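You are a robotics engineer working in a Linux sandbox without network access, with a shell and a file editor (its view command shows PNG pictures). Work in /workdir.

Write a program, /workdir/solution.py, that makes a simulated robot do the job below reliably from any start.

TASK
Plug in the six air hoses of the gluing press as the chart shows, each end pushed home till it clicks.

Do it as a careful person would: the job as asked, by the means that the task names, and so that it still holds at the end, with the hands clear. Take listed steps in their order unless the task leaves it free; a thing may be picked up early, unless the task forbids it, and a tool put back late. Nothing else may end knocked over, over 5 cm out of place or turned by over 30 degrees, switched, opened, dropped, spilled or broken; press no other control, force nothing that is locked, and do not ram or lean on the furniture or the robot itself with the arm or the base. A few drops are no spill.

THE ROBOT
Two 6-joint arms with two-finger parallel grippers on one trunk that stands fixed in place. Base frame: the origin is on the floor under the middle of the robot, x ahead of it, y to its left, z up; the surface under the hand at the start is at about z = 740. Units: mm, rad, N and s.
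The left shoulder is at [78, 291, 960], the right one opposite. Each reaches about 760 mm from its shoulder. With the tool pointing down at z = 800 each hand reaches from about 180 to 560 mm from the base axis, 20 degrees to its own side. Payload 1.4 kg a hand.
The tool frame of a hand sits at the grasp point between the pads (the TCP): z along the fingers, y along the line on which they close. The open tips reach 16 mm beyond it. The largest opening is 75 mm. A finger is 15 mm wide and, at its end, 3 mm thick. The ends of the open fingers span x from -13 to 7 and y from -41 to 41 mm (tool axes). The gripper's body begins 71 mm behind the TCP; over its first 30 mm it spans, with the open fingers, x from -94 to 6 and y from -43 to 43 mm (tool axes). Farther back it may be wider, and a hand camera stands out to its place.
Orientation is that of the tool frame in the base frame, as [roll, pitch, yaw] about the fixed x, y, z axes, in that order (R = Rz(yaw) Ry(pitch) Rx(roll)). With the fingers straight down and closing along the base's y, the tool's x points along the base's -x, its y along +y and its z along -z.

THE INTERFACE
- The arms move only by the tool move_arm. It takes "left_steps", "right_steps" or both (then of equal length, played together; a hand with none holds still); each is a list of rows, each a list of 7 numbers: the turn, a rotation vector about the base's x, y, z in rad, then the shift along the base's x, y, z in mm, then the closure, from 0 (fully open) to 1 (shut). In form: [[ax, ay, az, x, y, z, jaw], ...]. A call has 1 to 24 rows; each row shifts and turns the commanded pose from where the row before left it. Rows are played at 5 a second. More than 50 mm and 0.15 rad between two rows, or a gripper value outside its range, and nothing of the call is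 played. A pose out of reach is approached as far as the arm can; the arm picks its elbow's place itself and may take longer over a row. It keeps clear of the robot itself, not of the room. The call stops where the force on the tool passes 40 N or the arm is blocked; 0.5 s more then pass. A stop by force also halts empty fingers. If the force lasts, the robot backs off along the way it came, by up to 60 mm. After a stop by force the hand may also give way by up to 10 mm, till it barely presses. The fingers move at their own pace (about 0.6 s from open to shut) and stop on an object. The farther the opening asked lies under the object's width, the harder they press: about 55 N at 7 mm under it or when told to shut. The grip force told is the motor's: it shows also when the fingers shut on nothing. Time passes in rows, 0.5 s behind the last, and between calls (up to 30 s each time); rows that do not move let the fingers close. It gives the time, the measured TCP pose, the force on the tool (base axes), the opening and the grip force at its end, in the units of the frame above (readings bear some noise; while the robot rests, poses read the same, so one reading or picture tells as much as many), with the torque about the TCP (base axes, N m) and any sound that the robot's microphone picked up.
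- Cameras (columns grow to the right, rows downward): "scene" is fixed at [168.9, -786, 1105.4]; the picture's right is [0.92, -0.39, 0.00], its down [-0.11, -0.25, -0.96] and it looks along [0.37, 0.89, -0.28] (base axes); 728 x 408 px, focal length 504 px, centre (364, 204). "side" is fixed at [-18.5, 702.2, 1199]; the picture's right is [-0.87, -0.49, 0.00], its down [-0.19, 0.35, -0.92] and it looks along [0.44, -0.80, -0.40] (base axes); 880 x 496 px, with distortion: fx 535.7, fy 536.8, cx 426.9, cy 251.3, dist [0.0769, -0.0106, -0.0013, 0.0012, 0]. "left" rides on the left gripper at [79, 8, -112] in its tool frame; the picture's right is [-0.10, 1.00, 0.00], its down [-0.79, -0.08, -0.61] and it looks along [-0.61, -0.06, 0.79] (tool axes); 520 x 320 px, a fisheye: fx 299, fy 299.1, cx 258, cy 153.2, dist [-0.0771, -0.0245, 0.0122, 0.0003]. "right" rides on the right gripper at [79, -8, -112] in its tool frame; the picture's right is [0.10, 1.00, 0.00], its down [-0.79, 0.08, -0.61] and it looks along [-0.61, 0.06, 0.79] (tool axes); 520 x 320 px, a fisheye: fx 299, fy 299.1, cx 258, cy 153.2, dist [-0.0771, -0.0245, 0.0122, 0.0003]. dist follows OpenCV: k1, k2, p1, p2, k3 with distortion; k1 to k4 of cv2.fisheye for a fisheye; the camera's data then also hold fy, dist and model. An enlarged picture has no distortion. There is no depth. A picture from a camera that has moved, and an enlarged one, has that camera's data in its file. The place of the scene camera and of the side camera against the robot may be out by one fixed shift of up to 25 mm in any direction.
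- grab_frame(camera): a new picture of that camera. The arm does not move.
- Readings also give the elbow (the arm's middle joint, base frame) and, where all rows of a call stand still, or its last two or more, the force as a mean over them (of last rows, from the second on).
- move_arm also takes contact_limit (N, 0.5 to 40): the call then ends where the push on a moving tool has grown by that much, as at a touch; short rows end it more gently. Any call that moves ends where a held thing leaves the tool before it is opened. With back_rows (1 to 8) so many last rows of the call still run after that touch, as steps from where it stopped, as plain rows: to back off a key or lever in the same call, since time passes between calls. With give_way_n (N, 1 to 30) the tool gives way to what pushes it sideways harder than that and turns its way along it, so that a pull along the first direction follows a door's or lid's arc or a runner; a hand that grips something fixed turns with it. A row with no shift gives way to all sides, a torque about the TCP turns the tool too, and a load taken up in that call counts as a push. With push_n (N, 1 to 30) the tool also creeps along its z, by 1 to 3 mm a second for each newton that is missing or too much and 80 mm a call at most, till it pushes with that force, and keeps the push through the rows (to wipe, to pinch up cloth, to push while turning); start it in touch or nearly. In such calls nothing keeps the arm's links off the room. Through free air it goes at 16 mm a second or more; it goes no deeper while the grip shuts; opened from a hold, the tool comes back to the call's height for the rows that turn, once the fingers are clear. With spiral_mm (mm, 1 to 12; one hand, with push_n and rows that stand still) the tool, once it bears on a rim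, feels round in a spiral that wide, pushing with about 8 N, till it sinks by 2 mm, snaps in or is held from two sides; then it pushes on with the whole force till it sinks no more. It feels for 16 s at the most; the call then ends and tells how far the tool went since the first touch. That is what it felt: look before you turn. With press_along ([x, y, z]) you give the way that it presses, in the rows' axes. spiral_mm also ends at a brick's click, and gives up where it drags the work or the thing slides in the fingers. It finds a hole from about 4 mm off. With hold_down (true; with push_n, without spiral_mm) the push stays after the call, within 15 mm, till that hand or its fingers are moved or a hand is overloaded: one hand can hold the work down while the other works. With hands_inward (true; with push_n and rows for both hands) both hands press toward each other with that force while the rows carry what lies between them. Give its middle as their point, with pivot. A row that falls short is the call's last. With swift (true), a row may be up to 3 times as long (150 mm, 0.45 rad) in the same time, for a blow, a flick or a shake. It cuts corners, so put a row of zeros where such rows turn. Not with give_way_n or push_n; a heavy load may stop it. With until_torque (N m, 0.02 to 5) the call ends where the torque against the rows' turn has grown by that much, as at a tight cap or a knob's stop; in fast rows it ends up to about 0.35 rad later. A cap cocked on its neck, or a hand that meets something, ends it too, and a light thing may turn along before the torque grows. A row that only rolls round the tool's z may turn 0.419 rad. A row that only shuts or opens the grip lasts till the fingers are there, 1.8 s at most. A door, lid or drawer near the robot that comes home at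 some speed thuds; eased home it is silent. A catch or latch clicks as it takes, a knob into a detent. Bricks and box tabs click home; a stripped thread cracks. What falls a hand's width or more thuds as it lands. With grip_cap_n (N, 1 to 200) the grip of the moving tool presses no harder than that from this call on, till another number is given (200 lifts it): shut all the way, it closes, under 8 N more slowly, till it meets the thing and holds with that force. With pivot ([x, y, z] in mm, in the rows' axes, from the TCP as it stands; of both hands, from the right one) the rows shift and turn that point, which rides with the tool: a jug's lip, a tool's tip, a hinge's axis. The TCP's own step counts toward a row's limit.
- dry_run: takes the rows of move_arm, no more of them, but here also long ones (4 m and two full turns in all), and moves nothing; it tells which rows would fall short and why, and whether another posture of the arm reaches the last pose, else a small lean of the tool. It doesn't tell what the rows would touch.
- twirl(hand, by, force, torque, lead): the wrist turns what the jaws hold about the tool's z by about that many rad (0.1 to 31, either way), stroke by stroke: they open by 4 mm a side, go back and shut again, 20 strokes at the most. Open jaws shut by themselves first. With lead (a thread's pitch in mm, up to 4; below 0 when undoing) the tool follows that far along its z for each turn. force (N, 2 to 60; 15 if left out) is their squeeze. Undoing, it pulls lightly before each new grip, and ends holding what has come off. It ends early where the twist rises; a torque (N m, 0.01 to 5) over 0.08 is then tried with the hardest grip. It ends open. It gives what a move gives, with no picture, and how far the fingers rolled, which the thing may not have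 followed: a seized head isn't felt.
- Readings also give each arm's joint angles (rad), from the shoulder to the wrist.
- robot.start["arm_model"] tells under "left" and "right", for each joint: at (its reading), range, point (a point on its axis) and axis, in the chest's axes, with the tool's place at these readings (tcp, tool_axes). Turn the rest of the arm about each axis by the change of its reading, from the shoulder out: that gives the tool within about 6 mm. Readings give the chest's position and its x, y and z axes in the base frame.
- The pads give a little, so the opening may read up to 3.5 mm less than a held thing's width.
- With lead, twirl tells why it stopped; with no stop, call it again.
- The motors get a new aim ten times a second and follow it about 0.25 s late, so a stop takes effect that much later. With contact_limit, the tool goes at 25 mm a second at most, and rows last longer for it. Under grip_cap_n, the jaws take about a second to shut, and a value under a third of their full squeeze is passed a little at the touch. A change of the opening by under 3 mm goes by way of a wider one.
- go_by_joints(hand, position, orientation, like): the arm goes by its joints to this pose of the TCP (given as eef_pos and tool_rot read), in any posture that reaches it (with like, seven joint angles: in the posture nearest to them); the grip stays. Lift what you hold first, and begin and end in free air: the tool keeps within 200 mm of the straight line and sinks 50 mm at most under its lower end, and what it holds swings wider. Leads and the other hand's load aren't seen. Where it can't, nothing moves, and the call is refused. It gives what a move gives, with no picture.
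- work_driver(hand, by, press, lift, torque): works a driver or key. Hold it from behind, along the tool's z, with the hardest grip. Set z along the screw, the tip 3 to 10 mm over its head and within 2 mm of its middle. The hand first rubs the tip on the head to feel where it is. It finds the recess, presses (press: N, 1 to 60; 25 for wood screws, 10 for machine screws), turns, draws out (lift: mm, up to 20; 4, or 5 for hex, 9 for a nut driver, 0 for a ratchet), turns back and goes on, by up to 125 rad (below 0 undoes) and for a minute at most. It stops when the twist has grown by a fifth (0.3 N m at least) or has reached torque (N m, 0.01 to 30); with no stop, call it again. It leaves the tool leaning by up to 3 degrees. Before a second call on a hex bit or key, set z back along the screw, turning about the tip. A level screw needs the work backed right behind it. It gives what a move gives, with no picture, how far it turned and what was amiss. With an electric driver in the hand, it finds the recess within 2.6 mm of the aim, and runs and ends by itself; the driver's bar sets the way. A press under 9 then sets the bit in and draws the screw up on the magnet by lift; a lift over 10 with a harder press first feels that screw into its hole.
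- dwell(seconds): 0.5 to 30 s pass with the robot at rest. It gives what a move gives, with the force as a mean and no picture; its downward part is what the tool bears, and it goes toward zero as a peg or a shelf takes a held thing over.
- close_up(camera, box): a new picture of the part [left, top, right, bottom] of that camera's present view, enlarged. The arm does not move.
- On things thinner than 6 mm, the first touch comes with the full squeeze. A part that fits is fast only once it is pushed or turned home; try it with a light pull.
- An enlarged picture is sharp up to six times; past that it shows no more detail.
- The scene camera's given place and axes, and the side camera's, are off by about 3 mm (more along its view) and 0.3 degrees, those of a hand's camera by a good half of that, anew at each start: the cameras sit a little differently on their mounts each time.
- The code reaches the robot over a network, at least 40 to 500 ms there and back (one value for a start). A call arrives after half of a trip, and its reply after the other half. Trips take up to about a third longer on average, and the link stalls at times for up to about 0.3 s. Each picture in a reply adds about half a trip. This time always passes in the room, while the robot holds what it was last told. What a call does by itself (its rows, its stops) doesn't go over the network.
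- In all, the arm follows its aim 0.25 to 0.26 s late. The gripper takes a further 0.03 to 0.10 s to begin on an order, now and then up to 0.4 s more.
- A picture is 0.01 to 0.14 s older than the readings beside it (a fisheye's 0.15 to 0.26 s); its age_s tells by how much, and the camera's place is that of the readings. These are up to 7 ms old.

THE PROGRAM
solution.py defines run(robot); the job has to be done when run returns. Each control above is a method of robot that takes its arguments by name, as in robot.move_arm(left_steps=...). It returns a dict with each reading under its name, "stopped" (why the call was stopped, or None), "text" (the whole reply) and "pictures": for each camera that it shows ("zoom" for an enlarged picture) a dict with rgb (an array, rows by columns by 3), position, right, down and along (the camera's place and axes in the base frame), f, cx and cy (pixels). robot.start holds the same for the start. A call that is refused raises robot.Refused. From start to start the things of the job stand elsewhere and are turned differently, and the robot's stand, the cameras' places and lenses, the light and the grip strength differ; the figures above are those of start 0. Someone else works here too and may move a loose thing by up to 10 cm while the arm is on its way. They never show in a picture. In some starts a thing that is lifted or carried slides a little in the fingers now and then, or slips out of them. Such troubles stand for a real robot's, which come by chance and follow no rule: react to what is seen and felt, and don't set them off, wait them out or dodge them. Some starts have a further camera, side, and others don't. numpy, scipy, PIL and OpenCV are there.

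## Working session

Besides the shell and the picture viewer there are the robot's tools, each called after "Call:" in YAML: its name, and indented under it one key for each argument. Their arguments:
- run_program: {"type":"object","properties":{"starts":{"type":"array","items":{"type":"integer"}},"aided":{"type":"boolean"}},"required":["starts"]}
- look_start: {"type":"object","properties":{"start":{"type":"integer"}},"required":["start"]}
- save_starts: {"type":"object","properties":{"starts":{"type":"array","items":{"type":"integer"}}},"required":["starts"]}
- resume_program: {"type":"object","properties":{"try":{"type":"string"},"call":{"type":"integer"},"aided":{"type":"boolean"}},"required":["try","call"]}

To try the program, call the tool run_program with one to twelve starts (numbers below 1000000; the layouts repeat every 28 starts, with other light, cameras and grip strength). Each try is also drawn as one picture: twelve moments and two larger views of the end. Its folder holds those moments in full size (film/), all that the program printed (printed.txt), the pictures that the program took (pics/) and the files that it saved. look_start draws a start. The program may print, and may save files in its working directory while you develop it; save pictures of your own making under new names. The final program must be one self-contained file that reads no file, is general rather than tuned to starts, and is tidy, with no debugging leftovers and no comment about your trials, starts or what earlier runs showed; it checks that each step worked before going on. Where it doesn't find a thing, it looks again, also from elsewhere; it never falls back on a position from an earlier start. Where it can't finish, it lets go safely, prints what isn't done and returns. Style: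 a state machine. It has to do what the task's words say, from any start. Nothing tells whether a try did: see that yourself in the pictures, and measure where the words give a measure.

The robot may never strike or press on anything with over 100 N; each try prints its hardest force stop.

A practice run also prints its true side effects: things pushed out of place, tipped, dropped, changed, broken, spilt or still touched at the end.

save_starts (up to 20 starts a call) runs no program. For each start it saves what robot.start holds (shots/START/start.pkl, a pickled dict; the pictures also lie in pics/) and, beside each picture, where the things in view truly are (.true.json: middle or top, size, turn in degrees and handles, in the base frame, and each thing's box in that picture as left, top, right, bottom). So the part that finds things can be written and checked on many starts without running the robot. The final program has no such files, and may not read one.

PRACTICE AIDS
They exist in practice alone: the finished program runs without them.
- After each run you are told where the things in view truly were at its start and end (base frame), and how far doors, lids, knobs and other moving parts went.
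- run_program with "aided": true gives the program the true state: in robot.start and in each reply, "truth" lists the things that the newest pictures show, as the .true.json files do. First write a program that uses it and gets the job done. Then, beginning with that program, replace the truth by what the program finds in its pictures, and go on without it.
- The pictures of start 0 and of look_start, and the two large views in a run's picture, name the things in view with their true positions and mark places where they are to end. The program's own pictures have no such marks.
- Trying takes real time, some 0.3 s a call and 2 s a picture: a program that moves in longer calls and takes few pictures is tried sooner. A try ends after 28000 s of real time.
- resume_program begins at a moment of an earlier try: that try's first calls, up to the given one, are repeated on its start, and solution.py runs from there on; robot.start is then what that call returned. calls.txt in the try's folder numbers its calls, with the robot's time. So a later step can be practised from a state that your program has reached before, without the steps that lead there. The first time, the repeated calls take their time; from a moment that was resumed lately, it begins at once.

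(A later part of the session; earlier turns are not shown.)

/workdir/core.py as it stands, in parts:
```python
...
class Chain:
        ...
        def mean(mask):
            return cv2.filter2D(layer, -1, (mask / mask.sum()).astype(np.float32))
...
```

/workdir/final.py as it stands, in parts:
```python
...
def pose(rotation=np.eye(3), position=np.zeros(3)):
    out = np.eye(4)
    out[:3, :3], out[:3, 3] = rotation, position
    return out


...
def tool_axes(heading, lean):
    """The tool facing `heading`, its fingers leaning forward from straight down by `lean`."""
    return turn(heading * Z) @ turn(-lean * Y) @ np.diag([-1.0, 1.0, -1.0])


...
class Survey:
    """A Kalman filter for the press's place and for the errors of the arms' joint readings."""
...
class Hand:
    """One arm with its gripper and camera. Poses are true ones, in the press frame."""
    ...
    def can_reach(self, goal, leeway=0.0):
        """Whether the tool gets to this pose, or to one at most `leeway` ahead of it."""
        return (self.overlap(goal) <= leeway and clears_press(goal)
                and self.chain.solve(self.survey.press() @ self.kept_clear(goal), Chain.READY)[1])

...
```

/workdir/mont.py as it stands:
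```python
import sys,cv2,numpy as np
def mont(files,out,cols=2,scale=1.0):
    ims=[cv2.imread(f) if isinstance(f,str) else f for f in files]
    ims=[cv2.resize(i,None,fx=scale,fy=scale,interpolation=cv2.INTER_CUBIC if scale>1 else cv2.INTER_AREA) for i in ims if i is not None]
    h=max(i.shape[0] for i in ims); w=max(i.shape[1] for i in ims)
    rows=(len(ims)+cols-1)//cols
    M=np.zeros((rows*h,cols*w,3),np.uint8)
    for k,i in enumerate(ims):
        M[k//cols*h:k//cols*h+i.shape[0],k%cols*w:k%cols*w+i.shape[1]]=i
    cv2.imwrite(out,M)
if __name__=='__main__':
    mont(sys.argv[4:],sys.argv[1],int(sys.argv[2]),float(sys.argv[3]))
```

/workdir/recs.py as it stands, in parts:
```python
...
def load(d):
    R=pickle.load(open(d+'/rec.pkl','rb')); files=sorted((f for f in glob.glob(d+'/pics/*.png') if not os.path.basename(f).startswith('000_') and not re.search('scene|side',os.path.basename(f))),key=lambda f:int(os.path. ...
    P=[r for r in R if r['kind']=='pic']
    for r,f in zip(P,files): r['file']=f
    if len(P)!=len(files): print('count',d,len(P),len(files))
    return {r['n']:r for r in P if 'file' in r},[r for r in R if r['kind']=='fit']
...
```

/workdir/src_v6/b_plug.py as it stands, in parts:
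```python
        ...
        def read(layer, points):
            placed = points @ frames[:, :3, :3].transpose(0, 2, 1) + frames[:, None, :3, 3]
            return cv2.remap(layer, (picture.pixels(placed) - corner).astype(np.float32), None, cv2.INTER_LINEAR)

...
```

View /workdir/tmp/a.png

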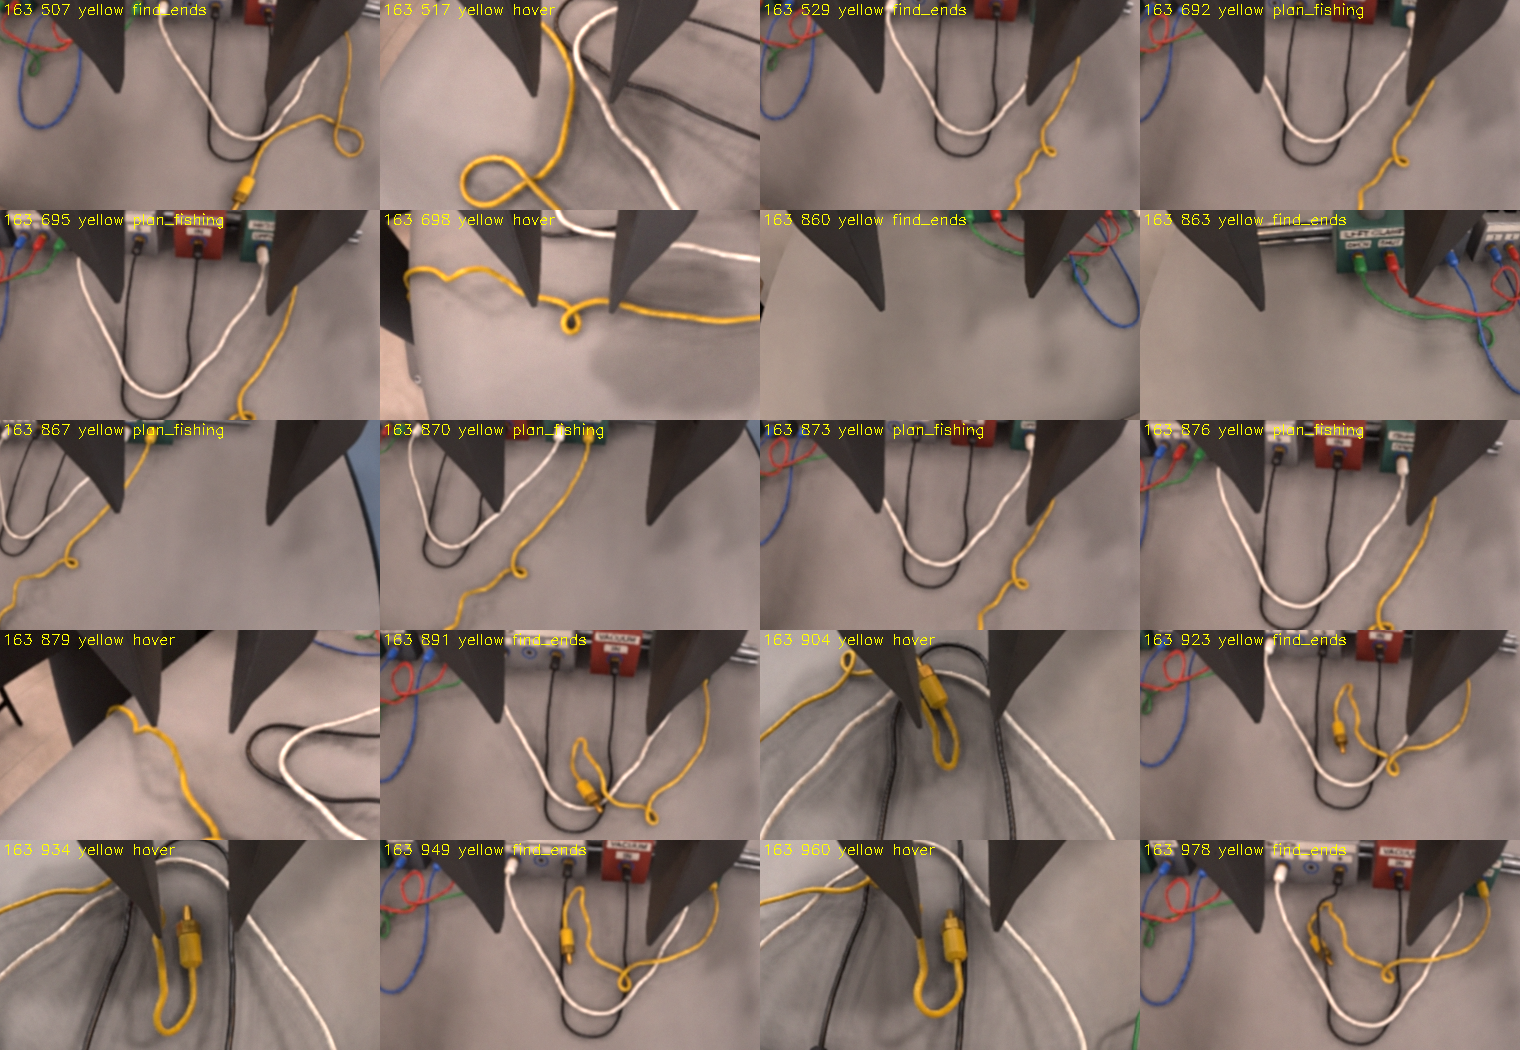

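```bash
cd /workdir && grep -n "" runs/019_start163/log.txt | sed -n '/try 3 t=807/,/try 4 t=854/p' | cut -c1-200 | head -60; python3 - <<'E'
import pickle,numpy as np
s=pickle.load(open('shots/0/start.pkl','rb'))
print(np.round(s['arm_model']['left']['range'],2)); print(np.round(s['arm_model']['right']['range'],2))
E
cat t_rel.py | head -40; cat t_reach.py | head -40
```

```text
718:FIND_ENDS right clamp shut yellow try 3 t=807 n=504 
719:   505 810s r 12 [   2.4   36.4    0.6 -234.3  225.4   67.5] at [-265.7  -84.6  185.1] F [-1.7 -2.4 -0.9] gap 75.1   
720:  look 507 right sighted True offset [ 0.  -0.1  0.  -0.4 -0.2 -0.3]
721:  found 507 yellow (-273.5 -133.5 7.0 h158 p0) (-207.4 -160.2 7.0 h-34 p0) (-182.8 -258.0 7.0 h-113 p0) (-182.3 -255.5 7.0 h-1 p0) 
722:  fit 508 yellow (-273.5 -133.5 7.0 h158 p0) -> (-274.0 -133.2 7.0 h158 p0) [171  86  92  42   6] 
723:  fit 508 yellow (-248.5 -143.7 7.0 h-22 p0) -> (-250.2 -143.7 7.0 h-26 p0) [141  88  78  32  13] 
724:  clutter [0, 0]
725:  fit 509 yellow (-207.4 -160.2 7.0 h-34 p0) -> (-206.0 -153.9 7.0 h-22 p0) [87 35 23 33  9] 
726:  fit 509 yellow (-229.8 -145.2 7.0 h146 p0) -> (-229.1 -148.6 7.0 h165 p0) [71 21 35 28 17] 
727:  fit 510 yellow (-182.8 -258.0 7.0 h-113 p0) -> (-181.7 -254.2 7.0 h-111 p0) [83 33 54 24 16] 
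728:  fit 510 yellow (-172.2 -233.1 7.0 h67 p0) -> (-171.5 -229.9 7.0 h63 p0) [77 47 38 22 18] 
729:  fit 511 yellow (-182.3 -255.5 7.0 h-1 p0) -> (-183.7 -256.0 7.0 h0 p0) [91 33 66 26 19] 
730:  fit 511 yellow (-209.3 -255.0 7.0 h179 p0) -> (-208.5 -255.0 7.0 h175 p0) [81 50 33 24 17] 
731:CHOOSE_END right clamp shut yellow try 3 t=811 n=511 
732:PLAN_RELAY valve 5 yellow try 3 t=811 n=511 
733:  hoses 507 yellow 18
734:   512 817s r 4 [ -0.1  -0.2  -0.2  36.7 -51.1  -1. ] at [-231.  -133.1  185.6] F [-1.1 -0.6 -0.7] gap 75.1   
735:  look 514 right sighted True offset [-0.1 -0.3  0.2 -0.9 -0.3 -0.6]
736:HOVER valve 5 yellow try 3 t=818 n=514 hose -120 lean -10 flip 0 right (-220.9 -93.6 7.0 h112 p0) relay
737:   515 823s r 18 [ -19.3    5.   111.9   52.8  -71.3 -118.8] at [-175.4 -198.7   70.4] F [-0.7 -0.1  1.6] gap 35.9   
738:  look 517 right sighted True offset [ 0.2  0.   0.   0.1 -0.9 -0.3]
739:  hoses 517 yellow 16
740:PICK_UP valve 5 yellow try 3 t=824 n=517 
741:   518 826s r 3 [  0.3   0.3  -7.4  -2.2  -2.  -40.3] at [-176.8 -202.2   30.7] F [-1.5 -0.6  1.5] gap 15.8   
742:   519 828s r 11 [  0.   0.   0.   0.   0. -22.] at [-175.8 -202.8   20.1] F [ 0.2 -1.   0.2] gap 15.8  stopped in row 8 (right hand): the force on the tool changed 
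743:   520 829s r 1 [0. 0. 0. 0. 0. 0.] at [-175.7 -203.    20. ] F [0.5 2.6 3.1] gap 2.1   
744:   521 833s r 7 [ -0.4  -0.5   0.   15.  -54.5  36.1] at [-164.7 -254.2   52.6] F [ 0.4 -0.1 -1.4] gap 2.1   
745:RELAY valve 5 yellow try 3 t=833 n=521 (-124.0 -131.0 7.0 h-0 p0)
746:   522 845s r 20 [   4.5    4.8 -105.3  -57.1  127.6   82.6] at [-219.9 -133.7  138.4] F [ 0.  -0.1  0.7] gap 2.0   
747:   523 850s r 4 [   1.1    0.2   -0.6  -24.5    3.5 -108.5] at [-244.7 -130.4   30.5] F [-0.3 -0.2  2. ] gap 2.0   
748:LET_GO valve 5 yellow try 3 t=850 n=523 
749:   524 852s r 6 [  0.   0.   0.   0.   0. -12.] at [-245.2 -130.5   20.1] F [1.  0.5 6.4] gap 2.0   
750:   525 853s r 1 [0. 0. 0. 0. 0. 0.] at [-244.8 -127.1   20.3] F [ 0.5 -0.7  7.8] gap 14.8   
751:   526 854s r 3 [-0.  -0.  -0.   3.6 -0.6 70. ] at [-242.5 -128.9   85.4] F [ 0.5  0.1 -1.6] gap 14.8   
752:CHOOSE_HOSE valve 5 yellow try 3 t=854 n=526 
753:FIND_ENDS valve 5 yellow try 4 t=854 n=526 
[[-2.58  3.02]
 [-1.54  2.06]
 [ 0.    0.  ]
 [ 0.03  3.05]
 [-1.54  1.54]
 [ 0.03  3.11]
 [-2.06  2.06]]
[[-2.58  3.02]
 [-1.54  2.06]
 [ 0.    0.  ]
 [ 0.03  3.05]
 [-1.54  1.54]
 [ 0.03  3.11]
 [-2.06  2.06]]
import sys,re
d=sys.argv[1]; a,b=int(sys.argv[2]),int(sys.argv[3]); on=False
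for l in open(d+'/log.txt'):
    m=re.match(r'([A-Z_]+) .* n=(\d+)',l)
    if m: on=a<=int(m[2])<=b; st=m[1]
    if not on: continue
    l=re.sub(r' +',' ',l.strip())
    if m and st in('HOVER','RELAY','LIFT'): print(st,m[2],l.split('n='+m[2])[1])
    elif l.startswith('found'): print('  ',l[:170])
    elif l.startswith(('clutter','hoses')): print('  ',l)
    elif 'SHORT' in l or ('ODD' in l and 'short' in l) or ('stopped' in l and 'ODD' not in l and st not in('PICK_UP','LET_GO')) or (st=='PICK_UP' and ' 1 [0. 0.' in l): print('  ',l[:200])
from core import *
import pickle
np.set_printoptions(precision=2,suppress=True,linewidth=200)
for s in range(0,28,3):
    d=pickle.load(open(f'shots/{s}/start.pkl','rb')); print(s,d['chest position'],d['arm_model']['left']['point'][0],d['arm_model']['right']['point'][0],d['left_eef_pos'])
d=pickle.load(open('shots/23/start.pkl','rb'))
ch=Chain(d['arm_model']['left'],np.array(d['chest position']))
P=pose(position=[536,-10,740])
q0=np.array([0.3,0.6,1.5,0.3,1.57,0])
for y in (295,255,57,19,-19,-57,-95):
    q,ok=ch.solve(P@pose(tool_axes(0,np.radians(40)),[-24,y,41]),q0); print(y,q,ok)
print('heading range at lean 40')
for x in (-50,-100,-150,-200,-250):
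    row=[]
    for y in (400,300,200,100,0,-50,-100,-150):
        ok=[h for h in range(-180,180,10) if ch.solve(P@pose(tool_axes(np.radians(h),np.radians(40)),[x,y,16]),q0)[1]]
        row.append('%4d..%4d'%(min(ok),max(ok)) if ok else '     -    ')
    print(x,' '.join(row))
print('lean 0')
for x in (-50,-100,-150,-200,-250):
    row=[]
    for y in (400,300,200,100,0,-50,-100,-150):
        ok=[h for h in range(-180,180,10) if ch.solve(P@pose(tool_axes(np.radians(h),0),[x,y,16]),q0)[1]]
        row.append('%4d..%4d'%(min(ok),max(ok)) if ok else '     -    ')
    print(x,' '.join(row))
```

```bash
cd /workdir; cat recs.py; cat mock.py
```

```text
import pickle,glob,json,re,os,cv2,numpy as np,importlib,sys
from final import *
from mont import mont
np.set_printoptions(precision=1,suppress=True,linewidth=200)
def load(d):
    R=pickle.load(open(d+'/rec.pkl','rb')); files=sorted((f for f in glob.glob(d+'/pics/*.png') if not os.path.basename(f).startswith('000_') and not re.search('scene|side',os.path.basename(f))),key=lambda f:int(os.path.basename(f).split('_')[0]))
    P=[r for r in R if r['kind']=='pic']
    for r,f in zip(P,files): r['file']=f
    if len(P)!=len(files): print('count',d,len(P),len(files))
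    return {r['n']:r for r in P if 'file' in r},[r for r in R if r['kind']=='fit']
def picture(r):
    j=json.load(open(r['file'][:-3]+'json')); j['rgb']=cv2.imread(r['file'])[:,:,::-1]
    p=Picture(j); h=Hand.__new__(Hand); h.gap=r['gap']; h.mount=r['mount']; h.offset=np.eye(4)
    h.survey=type('S',(),dict(tool=lambda s,h:r['tool']))(); p.bench=r['bench']
    return h.prepare(p,r['bench'])
def true_plugs(r,colour):
    out=[]
    for t in r['truth'] or []:
        if t['name']==colour+' hose plug':
            f=pose(turn(np.radians(t['yaw']+90)*Z)@turn(np.radians(90-t['tilt'])*Y),np.array(t['centre'])-[536,-10,740]); out.append(f@pose(position=8.5*X))
    return out
def tile(p,frame,size=200,half=30,text='',gain=1.3,draw=True):
    c=p.pixels(apply(frame,MIDDLE)); sc=p.focal[0]/np.linalg.norm(frame[:3,3]-p.frame[:3,3]); k=size/(2*half*sc)
    M=np.float32([[k,0,size/2-k*c[0]],[0,k,size/2-k*c[1]]])
    src=np.clip(p.rgb[:,:,::-1]*gain,0,255).astype(np.uint8)
    if k<.7: src=cv2.GaussianBlur(src,None,.4/k)
    im=cv2.warpAffine(src,M,(size,size),flags=cv2.INTER_CUBIC)
    if draw:
        for u in (p.pixels(apply(frame,plug_outline(frame,p.frame[:3,3])[0]))-c)*k+size/2: cv2.circle(im,(int(u[0]*16),int(u[1]*16)),10,(255,0,255),-1,cv2.LINE_AA,4)
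    for i,t in enumerate(text.split('\n')): cv2.putText(im,t,(2,11+12*i),0,0.38,(0,255,255))
    return im
def view(r,scale=1,text=''):
    im=cv2.imread(r['file']); im=np.clip(im*min(2.,125/np.median(im)),0,255).astype(np.uint8)[::-1,::-1].copy()
    cv2.putText(im,f"{r['n']} {r['state']} {r['port']} {text}",(2,14),0,.5,(0,255,255)); return cv2.resize(im,None,fx=scale,fy=scale,interpolation=cv2.INTER_AREA)
"Kinematic stand-in for the robot, to smoke-test the state machine."
import sys,os,pickle,numpy as np,copy
seed=int(sys.argv[1]) if len(sys.argv)>1 else 0; wild=float(sys.argv[2]) if len(sys.argv)>2 else 0
os.makedirs('/workdir/tmp/mock',exist_ok=True); os.chdir('/workdir/tmp/mock')
G={}; src=open('/workdir/final.py').read(); exec(compile(src,'/workdir/final.py','exec'),G); globals().update({k:v for k,v in G.items() if not k.startswith('__')})
rng=np.random.default_rng(seed)
W=Survey().press()
PL=[dict(c=c,f=lying(rng.uniform(-170,-40),y+d,rng.uniform(-.6,.6)+(rng.uniform(-3,3) if rng.random()<wild else 0)),port=None) for c,y in dict(yellow=300,blue=190,green=60,black=-50,red=-190,white=-290).items() for d in(-26,26)]
class R:
    class Refused(Exception): pass
    def __init__(s):
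        s.start=pickle.load(open('/workdir/shots/0/start.pkl','rb')); s.st=dict(s.start); s.t=0; s.held={}; s.high=False
        s.h={n:Hand(s,n,Survey()) for n in('left','right')}
    def move_arm(s,contact_limit=None,**kw):
        (k,rows),=kw.items(); n=k[:-6]; h=s.h[n]; f=h.told; assert 1<=len(rows)<=24; st=s.st=dict(s.st,stopped=None,pictures={}); st.pop('heard',None)
        for r in rows:
            assert np.linalg.norm(r[:3])<=.15 and np.linalg.norm(r[3:6])<=50 and 0<=r[6]<=1,r
            f=nudge(f,np.array(r[:6])); q,ok=h.chain.solve(f@inv(h.slack),h.angles); h.angles=q
            if not ok: print('unreachable',n,G['_S']['state'],G['_S']['n'],'h%.0f'%np.degrees(heading_of(f)),np.round(q,1))
            T=h.tool
            if h.overlap(T)>16: print('body',n,G['_S']['state'],G['_S']['n'],round(h.overlap(T)))
            if contact_limit and r[5]<0 and apply(T,FINGER)[:,2].min()<0: st['stopped']='touch'; break
            if n in s.held:
                p,rel=s.held[n]; p['f']=T@rel; s.high=s.high or T[2,3]>480
                if s.g>10 and p['f'][0,3]>-2 and not p['port']: p['port']=min(PORTS,key=lambda k:abs(PORTS[k]-p['f'][1,3])); st['heard']='snap'
        gap=75*(1-r[6]); T=h.tool
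        if gap<10 and n not in s.held:
            for p in PL:
                for a,g in[(-18,14.4),(-2,15)]+[(-a,3) for a in range(45,260,5)]:
                    if n not in s.held and np.linalg.norm(apply(p['f'],a*X)-apply(T,[0,0,10]))<8 and rng.random()>wild/3: s.held[n]=(p,inv(T)@p['f']); s.g=g; p['port']=None
        if n in s.held and (gap>s.g or rng.random()<wild/20):
            p,_=s.held.pop(n); p['f']=at_port(p['port'],-1.5) if p['port'] else lying(min(p['f'][0,3],-25),p['f'][1,3],heading_of(p['f']))
            if s.high:
                for k,q in enumerate(q for q in PL if q['c']==p['c']): q['f']=lying(-130-k*rng.uniform(0,130),70*k-35,rng.uniform(-.3,.3))
            s.high=False
        a=np.zeros(7); a[Chain.USED]=h.angles; s.t+=.2*len(rows)+.9
        st.update({n+'_eef_pos':f[:3,3],n+'_tool_rot':Rotation.from_matrix(f[:3,:3]).as_euler('xyz'),n+'_joint angles':a,n+'_finger_gap':s.g if n in s.held else gap,'time_s':s.t}); h.take(st)
        return st
    def dwell(s,seconds): return s.st
    def grab_frame(s,camera): return dict(s.st,pictures={camera:s.start['pictures'].get(camera)})
    def close_up(s,camera,box):
        assert 0<=box[0]<box[2]<=520 and 0<=box[1]<box[3]<=320,box
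        return dict(s.st,pictures={'zoom':dict(s.start['pictures'][camera],model=None)})
G['sight_press']=lambda *a:(np.zeros(6),np.eye(6)*1e-3)
G['bench_colour']=lambda p:np.array([120.,120,120])
G['find_plugs']=lambda p,c,*a,**k:[q['f'] for q in PL if q['c']==c and not q['port'] and p.inside(p.pixels(q['f'][:3,3]),40)]
def _fit(p,c,f,*a,**k):
    q=min((q for q in PL if q['c']==c),key=lambda q:apart(q['f'],f)); ok=apart(q['f'],f)<12
    return Fit(q['f'] if ok else f,*(np.array([1.5,.7,.6,.5,.05])*ok))
G['fit_plug']=_fit
G['clutter']=lambda *a:{h:100*(rng.random()<wild)*rng.random() for h in (SLEEVE_HOLD,NUT_HOLD)}
G['find_hoses']=lambda p,c,**k:[(f if f[0,0]>0 else f@pose(turn(np.pi*Z)),.8) for q in PL if q['c']==c and not q['port'] for a in range(50,250,10) for f in [ahead(q['f'],-a)] if p.inside(p.pixels(f[:3,3]),15) and -330<f[0,3]<-40]
exec(open('/workdir/src/z_dev.py').read(),G)
if os.environ.get('X'): exec(open('/workdir/'+os.environ['X']).read(),G)
r=R(); G['run'](r); print('t',round(r.t),[(p['c'],p['port']) for p in PL if COLOUR_AT.get(p['port'])!=p['c']])
```

```bash
cd /workdir && cat > t_hrel.py <<'E'
import sys,re,glob
rows=[]
for d in sys.argv[1:]:
    L=open(d+'/log.txt').read().split('\n'); hv=None; last=None
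    for i,l in enumerate(L):
        if l.startswith('  clutter'):
            fits=[]; j=i-1
            while L[j].startswith('  fit'):
                if fits and L[j].split()[1]!=fits[0].split()[1]: break
                fits.append(L[j]); j-=1
            b=max(fits,key=lambda f:int(re.search(r'\[ *(-?\d+)',f)[1])); last=re.search(r'-> (\(.*?\))',b)[1]
        m=re.match(r'HOVER .* (\w+) try (\d+) t=\d+ n=(\d+) (\w+) (-?\d+) lean (-?\d+) flip (\d) (\w+) (\(.*\)) (\w+)',l)
        if m: hv=m; before=last
        m=re.match(r'RELAY .* n=(\d+) (\(.*\))',l)
        if m and hv and hv[4]=='hose':
            j=i+1; bad=''
            while not L[j].startswith('LET_GO'):
                if 'SHORT' in L[j] or 'stopped' in L[j]: bad+='!'
                j+=1
            res=[]
            while j<len(L) and not L[j].startswith('CHOOSE_END'):
                if L[j].startswith('  clutter'):
                    fits=[]; k=j-1
                    while L[k].startswith('  fit'):
                        if fits and L[k].split()[1]!=fits[0].split()[1]: break
                        fits.append(L[k]); k-=1
                    b=max(fits,key=lambda f:int(re.search(r'\[ *(-?\d+)',f)[1])); res.append(re.search(r'-> (\(.*?\))',b)[1]+L[j][9:])
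                j+=1
            sh=lambda s:re.sub(r'\.\d| 7\.0| p-?0','',s or '')
            rows.append((int(hv[5]),d[-3:],hv[3],hv[1],'lean',hv[6],'flip',hv[7],'from',sh(before),'spot',sh(m[2]),bad,'->',sh(' '.join(res))))
for r in sorted(rows): print(*r)
E
python3 t_hrel.py runs/017_* runs/018_* runs/019_*
```

```text
-120 129 384 red lean -10 flip 0 from (-142 21 h-66) spot (-169 -5 h-0) ! -> (-164 -46 h-86) [0, 0]
-120 163 514 yellow lean -10 flip 0 from (-274 -133 h158) spot (-124 -131 h-0)  -> 
-100 124 725 yellow lean -10 flip 0 from (-3 -226 h12) spot (-88 -194 h-0)  -> (-8 -201 h51) [0, 96]
-100 163 876 yellow lean 20 flip 0 from (-274 -133 h158) spot (-88 -140 h-0) ! -> (-191 -157 h-144) [2, 122]
-96 125 255 green lean -10 flip 0 from (-54 84 h-20) spot (-115 58 h-0)  -> (-130 77 h34) [0, 0]
-96 163 1223 blue lean -10 flip 0 from (-23 94 h4) spot (-133 103 h-0)  -> (-131 51 h-32) [1, 1]
-93 162 121 blue lean -10 flip 0 from (-134 112 h-4) spot (-151 148 h-0)  -> (-157 114 h-31) [0, 52]
-87 132 289 white lean -10 flip 0 from (-101 -193 h-14) spot (-88 -221 h-0)  -> (-104 -170 h80) [26, 0]
-85 129 517 yellow lean -10 flip 0 from (-136 74 h86) spot (-169 -5 h-0)  -> (-238 -43 h36) [0, 0]
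-85 145 138 blue lean -10 flip 0 from (-153 135 h-7) spot (-160 175 h-0)  -> (-160 145 h-32) [0, 61]
-81 116 577 yellow lean 20 flip 0 from (-102 1 h58) spot (-97 -311 h-0)  -> (-164 -340 h-51) [0, 0]
-74 124 121 blue lean -10 flip 0 from (-145 167 h-35) spot (-133 130 h-0)  -> (-130 154 h46) [0, 0]
-72 152 120 blue lean -10 flip 0 from (-146 168 h-36) spot (-160 139 h-0)  -> (-158 157 h31) [0, 0]
-70 152 190 green lean 20 flip 0 from (-54 229 h6) spot (-106 67 h-0)  -> (-98 62 h-5) [0, 0] (-56 230 h24) [89, 125]
-61 163 370 red lean -10 flip 0 from (-234 116 h-116) spot (-142 112 h-0)  -> (-166 81 h-39) [10, 72]
-60 118 139 blue lean -10 flip 0 from (-121 158 h-13) spot (-133 202 h-0)  -> (-112 146 h-19) [93, 38]
-56 136 176 green lean 20 flip 0 from (-60 81 h-58) spot (-115 67 h-0)  -> (-124 44 h-38) [1, 3]
-54 163 900 yellow lean -10 flip 0 from (-191 -157 h-144) spot (-160 -41 h-0) ! -> (-146 -130 h-165) [0, 0]
-51 115 455 yellow lean -10 flip 0 from (-125 -52 h52) spot (-160 -32 h-0) ! -> (-105 -51 h-15) [104, 71]
-47 140 211 green lean 20 flip 0 from (-54 75 h-59) spot (-115 67 h-0)  -> (-126 46 h-41) [0, 0]
-47 153 184 green lean 20 flip 0 from (-67 86 h-60) spot (-115 67 h-0)  -> (-109 59 h-12) [0, 0]
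-47 163 188 green lean 20 flip 0 from (-55 76 h-50) spot (-106 49 h-0)  -> (-100 25 h-19) [0, 0]
-46 142 579 blue lean 20 flip 0 from (-37 59 h-23) spot (-133 49 h-0)  -> (-122 35 h-22) [0, 9]
-45 129 179 green lean -10 flip 0 from (-101 100 h44) spot (-124 130 h-0)  -> (-129 149 h28) [0, 0]
-44 125 604 yellow lean 20 flip 0 from (-29 -34 h33) spot (-88 -14 h-0) ! -> (-113 17 h33) [0, 0] (-62 -42 h7) [53, 62]
-43 124 839 yellow lean 40 flip 0 from (-11 -188 h41) spot (-88 -194 h-0)  -> (-68 -211 h36) [24, 0]
-43 125 458 red lean -10 flip 0 from (-152 188 h-77) spot (-88 202 h-0)  -> (-67 183 h-11) [8, 72]
```

```bash
cd /workdir && cat > t_h.py <<'E'
from final import *
import pickle
class R: start=pickle.load(open('shots/23/start.pkl','rb'))
s=Survey(); s.mean[:2]=536,-10
h=Hand(R,'left',s)
for lean in (-10,20):
  for hd in (0,60,-60,-120):
    print('lean',lean,'heading',hd)
    for x in (-100,-160,-220,-260):
        row=[]
        for y in (350,250,150,50,-50,-130):
            ok=[z for z in range(20,320,10) if h.can_reach(pose(tool_axes(np.radians(hd),np.radians(lean)),[x,y,z]),leeway=60)]
            row.append('%4d'%max(ok) if ok else '   -')
        print('  ',x,' '.join(row))
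E
python3 t_h.py
```

```text
lean -10 heading 0
   -100  160  160  140    -    -    -
   -160  210  210  190  150    -    -
   -220  240  240  230  200  130    -
   -260  240  240  240  220  170   40
lean -10 heading 60
   -100  200  220  220  210  140    -
   -160  240  250  260  250  210  130
   -220  250  260  280  280  260  210
   -260  250  270  280  290  270    -
lean -10 heading -60
   -100  220  200  150    -    -    -
   -160  250  230  200  130    -    -
   -220  260  250  230  180   50    -
   -260  260  250  240  200  110    -
lean -10 heading -120
   -100    -  280  250  180    -    -
   -160    -  290  270  220  110    -
   -220  300  290  270  240  160    -
   -260  290  280  270  240  180    -
lean 20 heading 0
   -100  310  310  310  280  180    -
   -160  310  310  310  310  240  110
   -220  310  310  310  310  270  180
   -260  310  310  310  310  280  200
lean 20 heading 60
   -100  300  280  240  180   30    -
   -160  310  290  260  210  120    -
   -220  310  290  260  220    -    -
   -260  310  280  260  230    -    -
lean 20 heading -60
   -100  290  310  310  290  200    -
   -160  300  310  310  310  270  160
   -220  300  310  310  310  310  230
   -260  290  310  310  310  310  260
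lean 20 heading -120
   -100    -  210  220  200  120    -
   -160    -  230  250  250  200   80
   -220    -  240  270  280  250  180
   -260    -  240  280  290  270  220
```

```bash
cd /workdir && grep -n "" runs/019_start158/log.txt | sed -n '/INSPECT.* t=1168/,$p' | grep -v "(-8.0" | cut -c1-170 | head -60; grep -n "" runs/019_start163/log.txt | sed -n '/INSPECT.* t=2562/,/TAKE_ANEW/p' | grep -v "(-8.0" | cut -c1-190 | head -70
```

```text
1074:INSPECT valve 4 white try 4 t=1168 n=750 
1075:   751 1171s r 10 [   0.9   34.6   -1.3 -117.1 -216.8   86.4] at [-147.7 -240.2  186.5] F [1.7 0.5 0.7] gap 75.2   
1076:  look 753 right sighted True offset [-0.1 -0.4  0.1 -1.5  0.3 -0.7]
1077:  fit 754 yellow (-2.0 -295.0 32.0 h-0 p0) -> (-2.3 -295.0 31.9 h0 p1) [186  86  58  57   2] 
1079:  fit 755 white (-2.0 -255.0 32.0 h-0 p0) -> (-1.2 -254.8 32.3 h0 p1) [182  57  57  63   1] 
1081:  fit 756 black (-2.0 -172.0 32.0 h-0 p0) -> (-1.2 -172.2 32.1 h-1 p1) [162  67  65  51   8] 
1083:   757 1176s r 8 [ -0.5   0.2   1.2  -5.  178.2  -3.5] at [-153.1  -55.2  186.3] F [-0.4  0.   0.5] gap 75.2   
1084:  look 759 right sighted True offset [-0.   0.  -0.   0.1  0.2 -0. ]
1085:  fit 760 black (-2.0 -95.0 32.0 h-0 p0) -> (-0.7 -95.0 31.9 h0 p0) [153  72  80  47  31] 
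1087:  fit 761 yellow (-2.0 -57.0 32.0 h-0 p0) -> (-2.3 -57.5 32.0 h0 p1) [190  83  83  55   3] 
1089:  fit 762 white (-2.0 -19.0 32.0 h-0 p0) -> (-1.8 -19.2 32.1 h-0 p1) [186  59  74  60   2] 
1091:   763 1183s r 12 [   2.6   -5.4   -0.8  -95.4 -333.4   35.3] at [-247.5 -402.   219.1] F [-1.2  1.3 -1.7] gap 75.2   
1092:   764 1186s l 13 [  -2.4    3.9   -0.6   96.5 -356.5  -36.9] at [-149.6   58.   183.9] F [-2.6  1.4 -1.1] gap 74.9   
1093:  look 766 left sighted True offset [ 0.   0.  -0.2  0.   0.5  0.2]
1094:  fit 767 green (-2.0 19.0 32.0 h-0 p0) -> (-2.2 19.5 31.8 h-1 p1) [165  74  75  47   3] 
1096:  fit 768 red (-2.0 57.0 32.0 h-0 p0) -> (-1.1 57.1 32.1 h0 p1) [182  82  77  52   2] 
1098:  fit 769 blue (-2.0 95.0 32.0 h-0 p0) -> (-1.1 94.9 32.1 h-0 p1) [174  76  74  53  11] 
1100:   770 1192s l 8 [  1.3   0.4  -0.    2.4 186.6   1.6] at [-154.1  242.1  184. ] F [ 1.3 -1.   0. ] gap 74.9   
1101:  look 772 left sighted True offset [-0.1 -0.2 -0.1 -0.9  0.6 -0.1]
1102:  fit 773 blue (-2.0 172.0 32.0 h-0 p0) -> (-2.6 172.2 32.0 h0 p1) [175  79  68  56  17] 
1104:  fit 774 red (-2.0 255.0 32.0 h-0 p0) -> (-2.7 254.7 32.1 h-1 p1) [182  82  81  51   3] 
1106:  fit 775 green (-2.0 295.0 32.0 h-0 p0) -> (-1.4 294.8 32.1 h-0 p1) [171  81  60  51   2] 
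1108:FINISH valve 4 white try 4 t=1193 n=775 
1109:   776 1197s l 8 [  0.2  -4.8  -0.2 -97.3 164.1  36.7] at [-247.3  398.7  221.2] F [0.2 1.1 1.4] gap 74.9   
1110:END open [] {'black': 2, 'blue': 2, 'green': 3, 'white': 4, 'red': 3, 'yellow': 7}
2576:INSPECT valve 4 white try 36 t=2562 n=1797 
2577:   1798 2564s r 7 [   0.5  -14.7   -7.2  -18.4 -107.2  118.3] at [-151.1 -239.1  184.2] F [2.1 0.7 0.9] gap 74.8   
2578:  look 1800 right sighted False offset [ 0.  -0.4  0.2 -2.4 -0.9 -0.3]
2579:  fit 1801 yellow (-2.0 -295.0 32.0 h-0 p0) -> (-1.8 -294.8 32.0 h0 p1) [189  85  70  57   2] 
2581:  fit 1802 white (-2.0 -255.0 32.0 h-0 p0) -> (-1.2 -254.9 32.3 h0 p1) [185  62  61  62   1] 
2583:  fit 1803 black (-2.0 -172.0 32.0 h-0 p0) -> (-1.4 -172.3 32.1 h-0 p1) [161  68  64  50   7] 
2585:   1804 2569s r 8 [  0.5   0.4  -0.1  -0.9 188.    0.9] at [-148.9  -57.7  185.7] F [-2.2 -1.5 -1.5] gap 74.8   
2586:  look 1806 right sighted True offset [-0.2 -0.1  0.1 -0.1  0.5 -0.1]
2587:  fit 1807 black (-2.0 -95.0 32.0 h-0 p0) -> (-1.6 -94.8 32.0 h0 p1) [160  85  81  46  29] 
2589:  fit 1808 yellow (-2.0 -57.0 32.0 h-0 p0) -> (-1.2 -57.0 32.2 h-0 p1) [188  90  79  58  21] 
2591:  fit 1809 white (-2.0 -19.0 32.0 h-0 p0) -> (-4.5 -18.2 32.1 h-0 p1) [47  0  0 27 11] 
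2593:   1810 2574s r 6 [  0.    0.8  -0.8  -0.3 114.6  -0.8] at [-150.5   57.5  184.2] F [-2.6 -1.8 -1.8] gap 74.8   
2594:  look 1812 right sighted True offset [ 0.1  0.2 -0.   0.7 -0.4  0.6]
2595:  fit 1813 green (-2.0 19.0 32.0 h-0 p0) -> (-4.3 18.7 31.7 h1 p0) [159  85  73  42   3] 
2597:  fit 1814 red (-2.0 57.0 32.0 h-0 p0) -> (-1.6 57.0 32.2 h0 p1) [178  83  84  49   3] 
2599:  fit 1815 blue (-2.0 95.0 32.0 h-0 p0) -> (-0.9 95.0 32.1 h-0 p1) [176  82  69  54  12] 
2601:   1816 2581s r 16 [  -3.2   -8.5    0.2  -96.8 -472.1   39.1] at [-248.8 -400.6  221.7] F [ 1.7 -1.1  0.8] gap 74.8   
2602:   1817 2583s l 8 [  -2.1    6.6   -0.6   99.6 -167.5  -38.3] at [-149.2  239.8  185.4] F [-1.6  0.3 -0.9] gap 75.1   
2603:  look 1819 left sighted True offset [ 0.1 -0.2  0.1 -0.5 -0.8 -0.6]
2604:  fit 1820 blue (-2.0 172.0 32.0 h-0 p0) -> (-2.2 172.1 32.1 h0 p1) [172  78  66  55  18] 
2606:  fit 1821 red (-2.0 255.0 32.0 h-0 p0) -> (-2.3 254.7 32.0 h0 p0) [177  80  58  55   2] 
2608:  fit 1822 green (-2.0 295.0 32.0 h-0 p0) -> (-1.0 294.7 32.1 h0 p1) [171  82  58  52   2] 
2610:HOVER valve 3 green try 6 t=2584 n=1822 sleeve -18 lean 40 flip 0 left (-4.3 19.0 32.0 h-0 p0) push
2611:   1823 2589s l 10 [  -0.6  -32.8    0.9  104.6 -224.7  -90.5] at [-40.1  19.6  93.8] F [1.  0.2 0.8] gap 36.0   
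2612:  look 1825 left sighted True offset [ 0.2  0.4  0.2  2.6 -1.2 -0.6]
2613:PICK_UP valve 3 green try 6 t=2590 n=1825 
2614:   1826 2591s l 3 [  0.1  -0.8   0.2  12.7  -0.1 -34.6] at [-30.2  18.7  56.5] F [-1.   1.   1.8] gap 23.9   
2615:   1827 2594s l 8 [  0.   0.   0.   0.   0. -16.] at [-30.1  19.   42.2] F [ 0.3 -1.4  1.3] gap 23.9   
2616:   1828 2595s l 1 [0. 0. 0. 0. 0. 0.] at [-31.   20.3  40.7] F [-0.4  0.8  2.1] gap 13.1   
2617:PUSH valve 3 green try 6 t=2595 n=1828 
2618:   1829 2596s l 2 [ 0.   0.   0.   4.5 -0.   0. ] at [-29.8  21.4  40.4] F [-6.4  3.   5.3] gap 13.1   
2619:   1830 2596s l 2 [-0.3 -0.4 -0.   4.4 -1.   0.5] at [-29.4  21.9  40.5] F [-6.3  0.2  8.4] gap 13.1   
2620:   1831 2598s l 2 [-1.  -0.9  0.1  4.3 -1.4  0.5] at [-27.5  22.4  39.9] F [-8.2  0.4 10.8] gap 13.0   
2621:   1832 2599s l 2 [-0.7 -0.8  0.3  4.3 -1.9  0.9] at [-25.7  22.6  39.7] F [-11.9   1.7  11.8] gap 13.0   
2622:   1833 2600s l 2 [-0.5 -0.6  0.1  4.3 -2.1  1.1] at [-25.5  22.4  39. ] F [-17.4   4.8  15.5] gap 13.0   
2623:   1834 2600s l 2 [-0.8 -0.7 -0.   4.3 -1.9  1.7] at [-25.   22.7  38.7] F [-15.8   1.9  18.6] gap 13.0   
2624:   1835 2602s l 2 [-0.8 -0.9  0.1  4.3 -2.2  2.1] at [-24.6  22.6  38.5] F [-22.    5.4  19.7] gap 12.8   
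2625:   1836 2602s l 2 [-0.8 -1.   0.1  4.3 -2.1  2.3] at [-24.1  23.2  38.8] F [-22.5   5.7  20.7] gap 12.8   
2626:   1837 2603s l 2 [-0.7 -1.1  0.1  4.2 -2.6  2. ] at [-23.9  23.   38.5] F [-22.9   6.4  21.7] gap 12.8   
2627:   1838 2605s l 2 [-1.  -0.9 -0.   4.3 -2.4  2.3] at [-26.6  22.2  40.3] F [-3.4  0.   4.8] gap 12.8  stopped in row 2 (left hand): the force on the tool passed i 
2628:   1839 2606s l 3 [ -0.    0.1   0.  -22.2  -0.4  -0.1] at [-30.9  17.1  40.7] F [14.3 -2.4 -2. ] gap 12.8   
2629:LINE_UP valve 3 green try 6 t=2606 n=1839 
2630:   1840 2607s l 1 [  0.6   1.8  -0.5 -24.8   1.5   0.7] at [-68.6  24.5  38.1] F [-1.1  1.2  0.7] gap 12.7 pop  
2631:  look 1842 left sighted True offset [-0.2  0.4 -0.   1.7  1.1  1. ]
2632:  fit 1843 green (-41.7 25.4 27.3 h0 p-3) -> (-38.2 24.7 25.5 h-2 p-2) [137  48  23  56  12] 
2633:  fit 1843 green (-41.7 27.9 27.4 h0 p-3) -> (-38.3 24.6 25.7 h-2 p-1) [138  48  26  57  10] 
2634:  fit 1843 green (-41.7 30.4 27.5 h0 p-3) -> (-38.8 25.5 25.3 h-0 p-3) [131  50  40  53  17] 
2635:TAKE_ANEW valve 3 green try 6 t=2608 n=1843 
```

```bash
cd /workdir && grep -n "" runs/019_start163/log.txt | sed -n '/PLAN_RELAY.*try 15 t=21/,/CHOOSE_END.*try 16 t=21/p;/PLAN_RELAY.*try 28 t=23/,/CHOOSE_END.*try 29 t=24/p' | grep -v "  fit" | cut -c1-220
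```

```text
2114:PLAN_RELAY valve 4 white try 15 t=2140 n=1486 
2115:  hoses 1484 white 11
2116:   1487 2144s r 4 [ -0.5   0.8  -0.4 -30.2  49.3  -0.9] at [-200.2   -8.9  185.4] F [-1.  -1.1 -0.2] gap 74.8   
2117:  look 1489 right sighted True offset [ 0.1 -0.1 -0.2 -0.2  0.3 -0.2]
2118:HOVER valve 4 white try 15 t=2145 n=1489 sleeve -18 lean -10 flip 0 right (-56.3 31.4 7.0 h121 p0) relay
2119:   1490 2150s r 20 [ -19.2   -7.3  120.   149.8   23.7 -119.4] at [-50.6  17.2  65.7] F [ 2.1  3.3 -0.3] gap 36.1   
2120:  look 1492 right sighted False offset [ 0.1 -0.1 -0.2 -0.2  0.3 -0.2]
2125:PICK_UP valve 4 white try 15 t=2151 n=1493 
2126:   1494 2153s r 3 [ -0.1   0.1   0.4   2.6  -0.6 -33.9] at [-46.   16.3  42.1] F [0.6 3.5 9.7] gap 23.8   
2127:   1495 2154s r 1 [  1.    1.3  -0.3  -1.6   1.  -11.3] at [-45.5  15.8  37.3] F [-4.8  0.8 13.4] gap 23.7   
2128:   1496 2155s r 1 [ 0.8  1.  -0.  -2.1  1.5 -6.6] at [-44.8  16.2  35. ] F [-5.   0.8 17.8] gap 23.9   
2129:   1497 2156s r 13 [  0.   0.   0.   0.   0. -26.] at [-45.3  15.6  39.9] F [-1.8  3.5 10.8] gap 23.9  stopped in row 5 (right hand): the force on the tool changed 
2130:   1498 2157s r 1 [0. 0. 0. 0. 0. 0.] at [-38.   20.5  40.9] F [-1.   0.6  7.5] gap 0.0   
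2131:   1499 2158s r 1 [0. 0. 0. 0. 0. 0.] at [-43.   16.8  40.9] F [-4.8 -0.7  8.3] gap 15.0   
2132:   1500 2159s r 3 [-0.   0.  -0.  -3.8  0.6 69.4] at [-33.7  29.7  85.5] F [-13.8 -13.2  -5.5] gap 15.1   SHORT
2133:CHOOSE_HOSE valve 4 white try 15 t=2159 n=1500 
2134:FIND_ENDS valve 4 white try 16 t=2159 n=1500 
2135:   1501 2160s r 20 [  15.8   -5.5 -120.6 -114.9    5.3  101.8] at [-35.6  28.7  83.5] F [-1.  -3.2 -4.3] gap 74.7  stopped in row 2 (right hand): the force on the tool passed  
2136:   1502 2161s r 1 [  0.    0.1  -0.  -15.    0.6  25. ] at [-51.7  26.7 108.4] F [3.7 3.2 0.8] gap 74.8   
2137:   1503 2166s r 20 [  23.6  -23.4 -118.5  -94.5 -228.5   98.4] at [-147.7 -197.8  203.5] F [ 1.5  0.1 -0.1] gap 74.8   
2138:   1504 2168s r 9 [  2.4  18.    0.9  -4.7 233.8 -22.5] at [-148.5   31.   186.6] F [-3.5 -2.7 -1.6] gap 74.8   
2139:  look 1506 right sighted True offset [ 0.1 -0.  -0.  -0.1 -0.5  0.1]
2140:  found 1506 white (-54.8 30.1 7.0 h116 p0) 
2142:  clutter [64, 67]
2143:CHOOSE_END valve 4 white try 16 t=2169 n=1507 
2401:PLAN_RELAY valve 4 white try 28 t=2396 n=1680 
2402:  hoses 1679 white 12
2403:   1681 2400s r 4 [ -0.8   0.7  -0.7 -31.2  48.6   0.2] at [-201.1  -10.4  187.1] F [-1.4 -1.8 -1.2] gap 75.0   
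2404:  look 1683 right sighted True offset [-0.  -0.1 -0.1 -0.1  0.3 -0.2]
2405:HOVER valve 4 white try 28 t=2401 n=1683 sleeve -18 lean -10 flip 0 right (-56.3 30.9 7.0 h122 p0) relay
2406:   1684 2406s r 20 [ -18.9   -6.9  120.4  150.6   24.9 -120.7] at [-52.7  15.3  63.5] F [ 2.6  2.7 -0.6] gap 35.9   
2407:  look 1686 right sighted False offset [-0.  -0.1 -0.1 -0.1  0.3 -0.2]
2412:PICK_UP valve 4 white try 28 t=2407 n=1687 
2413:   1688 2409s r 3 [  0.1  -0.1   0.5   3.7  -0.4 -35.6] at [-46.2  17.   40.1] F [0.6 3.9 9.9] gap 23.7   
2414:   1689 2410s r 1 [ 0.4  1.2  0.1 -1.3 -0.2 -9.4] at [-46.1  17.   37.3] F [-4.   0.4 14. ] gap 23.6   
2415:   1690 2411s r 1 [ 0.5  0.8 -0.1 -1.4 -0.2 -6.5] at [-46.2  15.9  34.1] F [-3.3  3.8 18.4] gap 23.6   
2416:   1691 2412s r 13 [  0.   0.   0.   0.   0. -26.] at [-46.3  14.8  38.5] F [-4.1  2.1  9.6] gap 23.7  stopped in row 6 (right hand): the force on the tool changed 
2417:   1692 2414s r 1 [0. 0. 0. 0. 0. 0.] at [-39.1  19.8  39.5] F [-1.4  1.9  9.1] gap 0.0   
2418:   1693 2414s r 1 [0. 0. 0. 0. 0. 0.] at [-44.8  16.2  38.7] F [-0.8  4.2  9.8] gap 14.8   
2419:   1694 2416s r 3 [ 0.   0.   0.  -3.4  2.2 69.3] at [-29.5  35.9 102.6] F [-2.4 -2.4 -0.4] gap 14.9   
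2420:CHOOSE_HOSE valve 4 white try 28 t=2416 n=1694 
2421:FIND_ENDS valve 4 white try 29 t=2416 n=1694 
2422:   1695 2417s r 20 [  17.9   -3.7 -120.4 -119.1   -1.3   84.1] at [-39.5  27.6  65.6] F [-18.5 -16.8  -5.4] gap 74.8  stopped in row 3 (right hand): the force on the tool passed  
2423:   1696 2418s r 1 [  0.    0.1  -0.  -15.    0.6  25. ] at [-54.7  27.9 102.7] F [3.1 3.5 0.1] gap 74.8   
2424:   1697 2423s r 21 [  23.3  -24.1 -118.5  -91.2 -229.6  104.3] at [-147.7 -198.9  203.1] F [1.9 0.7 0.1] gap 74.8   
2425:   1698 2425s r 9 [  2.1  18.5   0.6  -4.6 234.5 -22.3] at [-148.4   32.2  185.5] F [-3.2 -4.  -1.3] gap 74.8   
2426:  look 1700 right sighted True offset [ 0.1  0.   0.1  0.2 -0.6  0. ]
2427:  found 1700 white (-56.4 29.2 7.0 h117 p0) 
2429:  clutter [72, 57]
2430:CHOOSE_END valve 4 white try 29 t=2426 n=1701 
```

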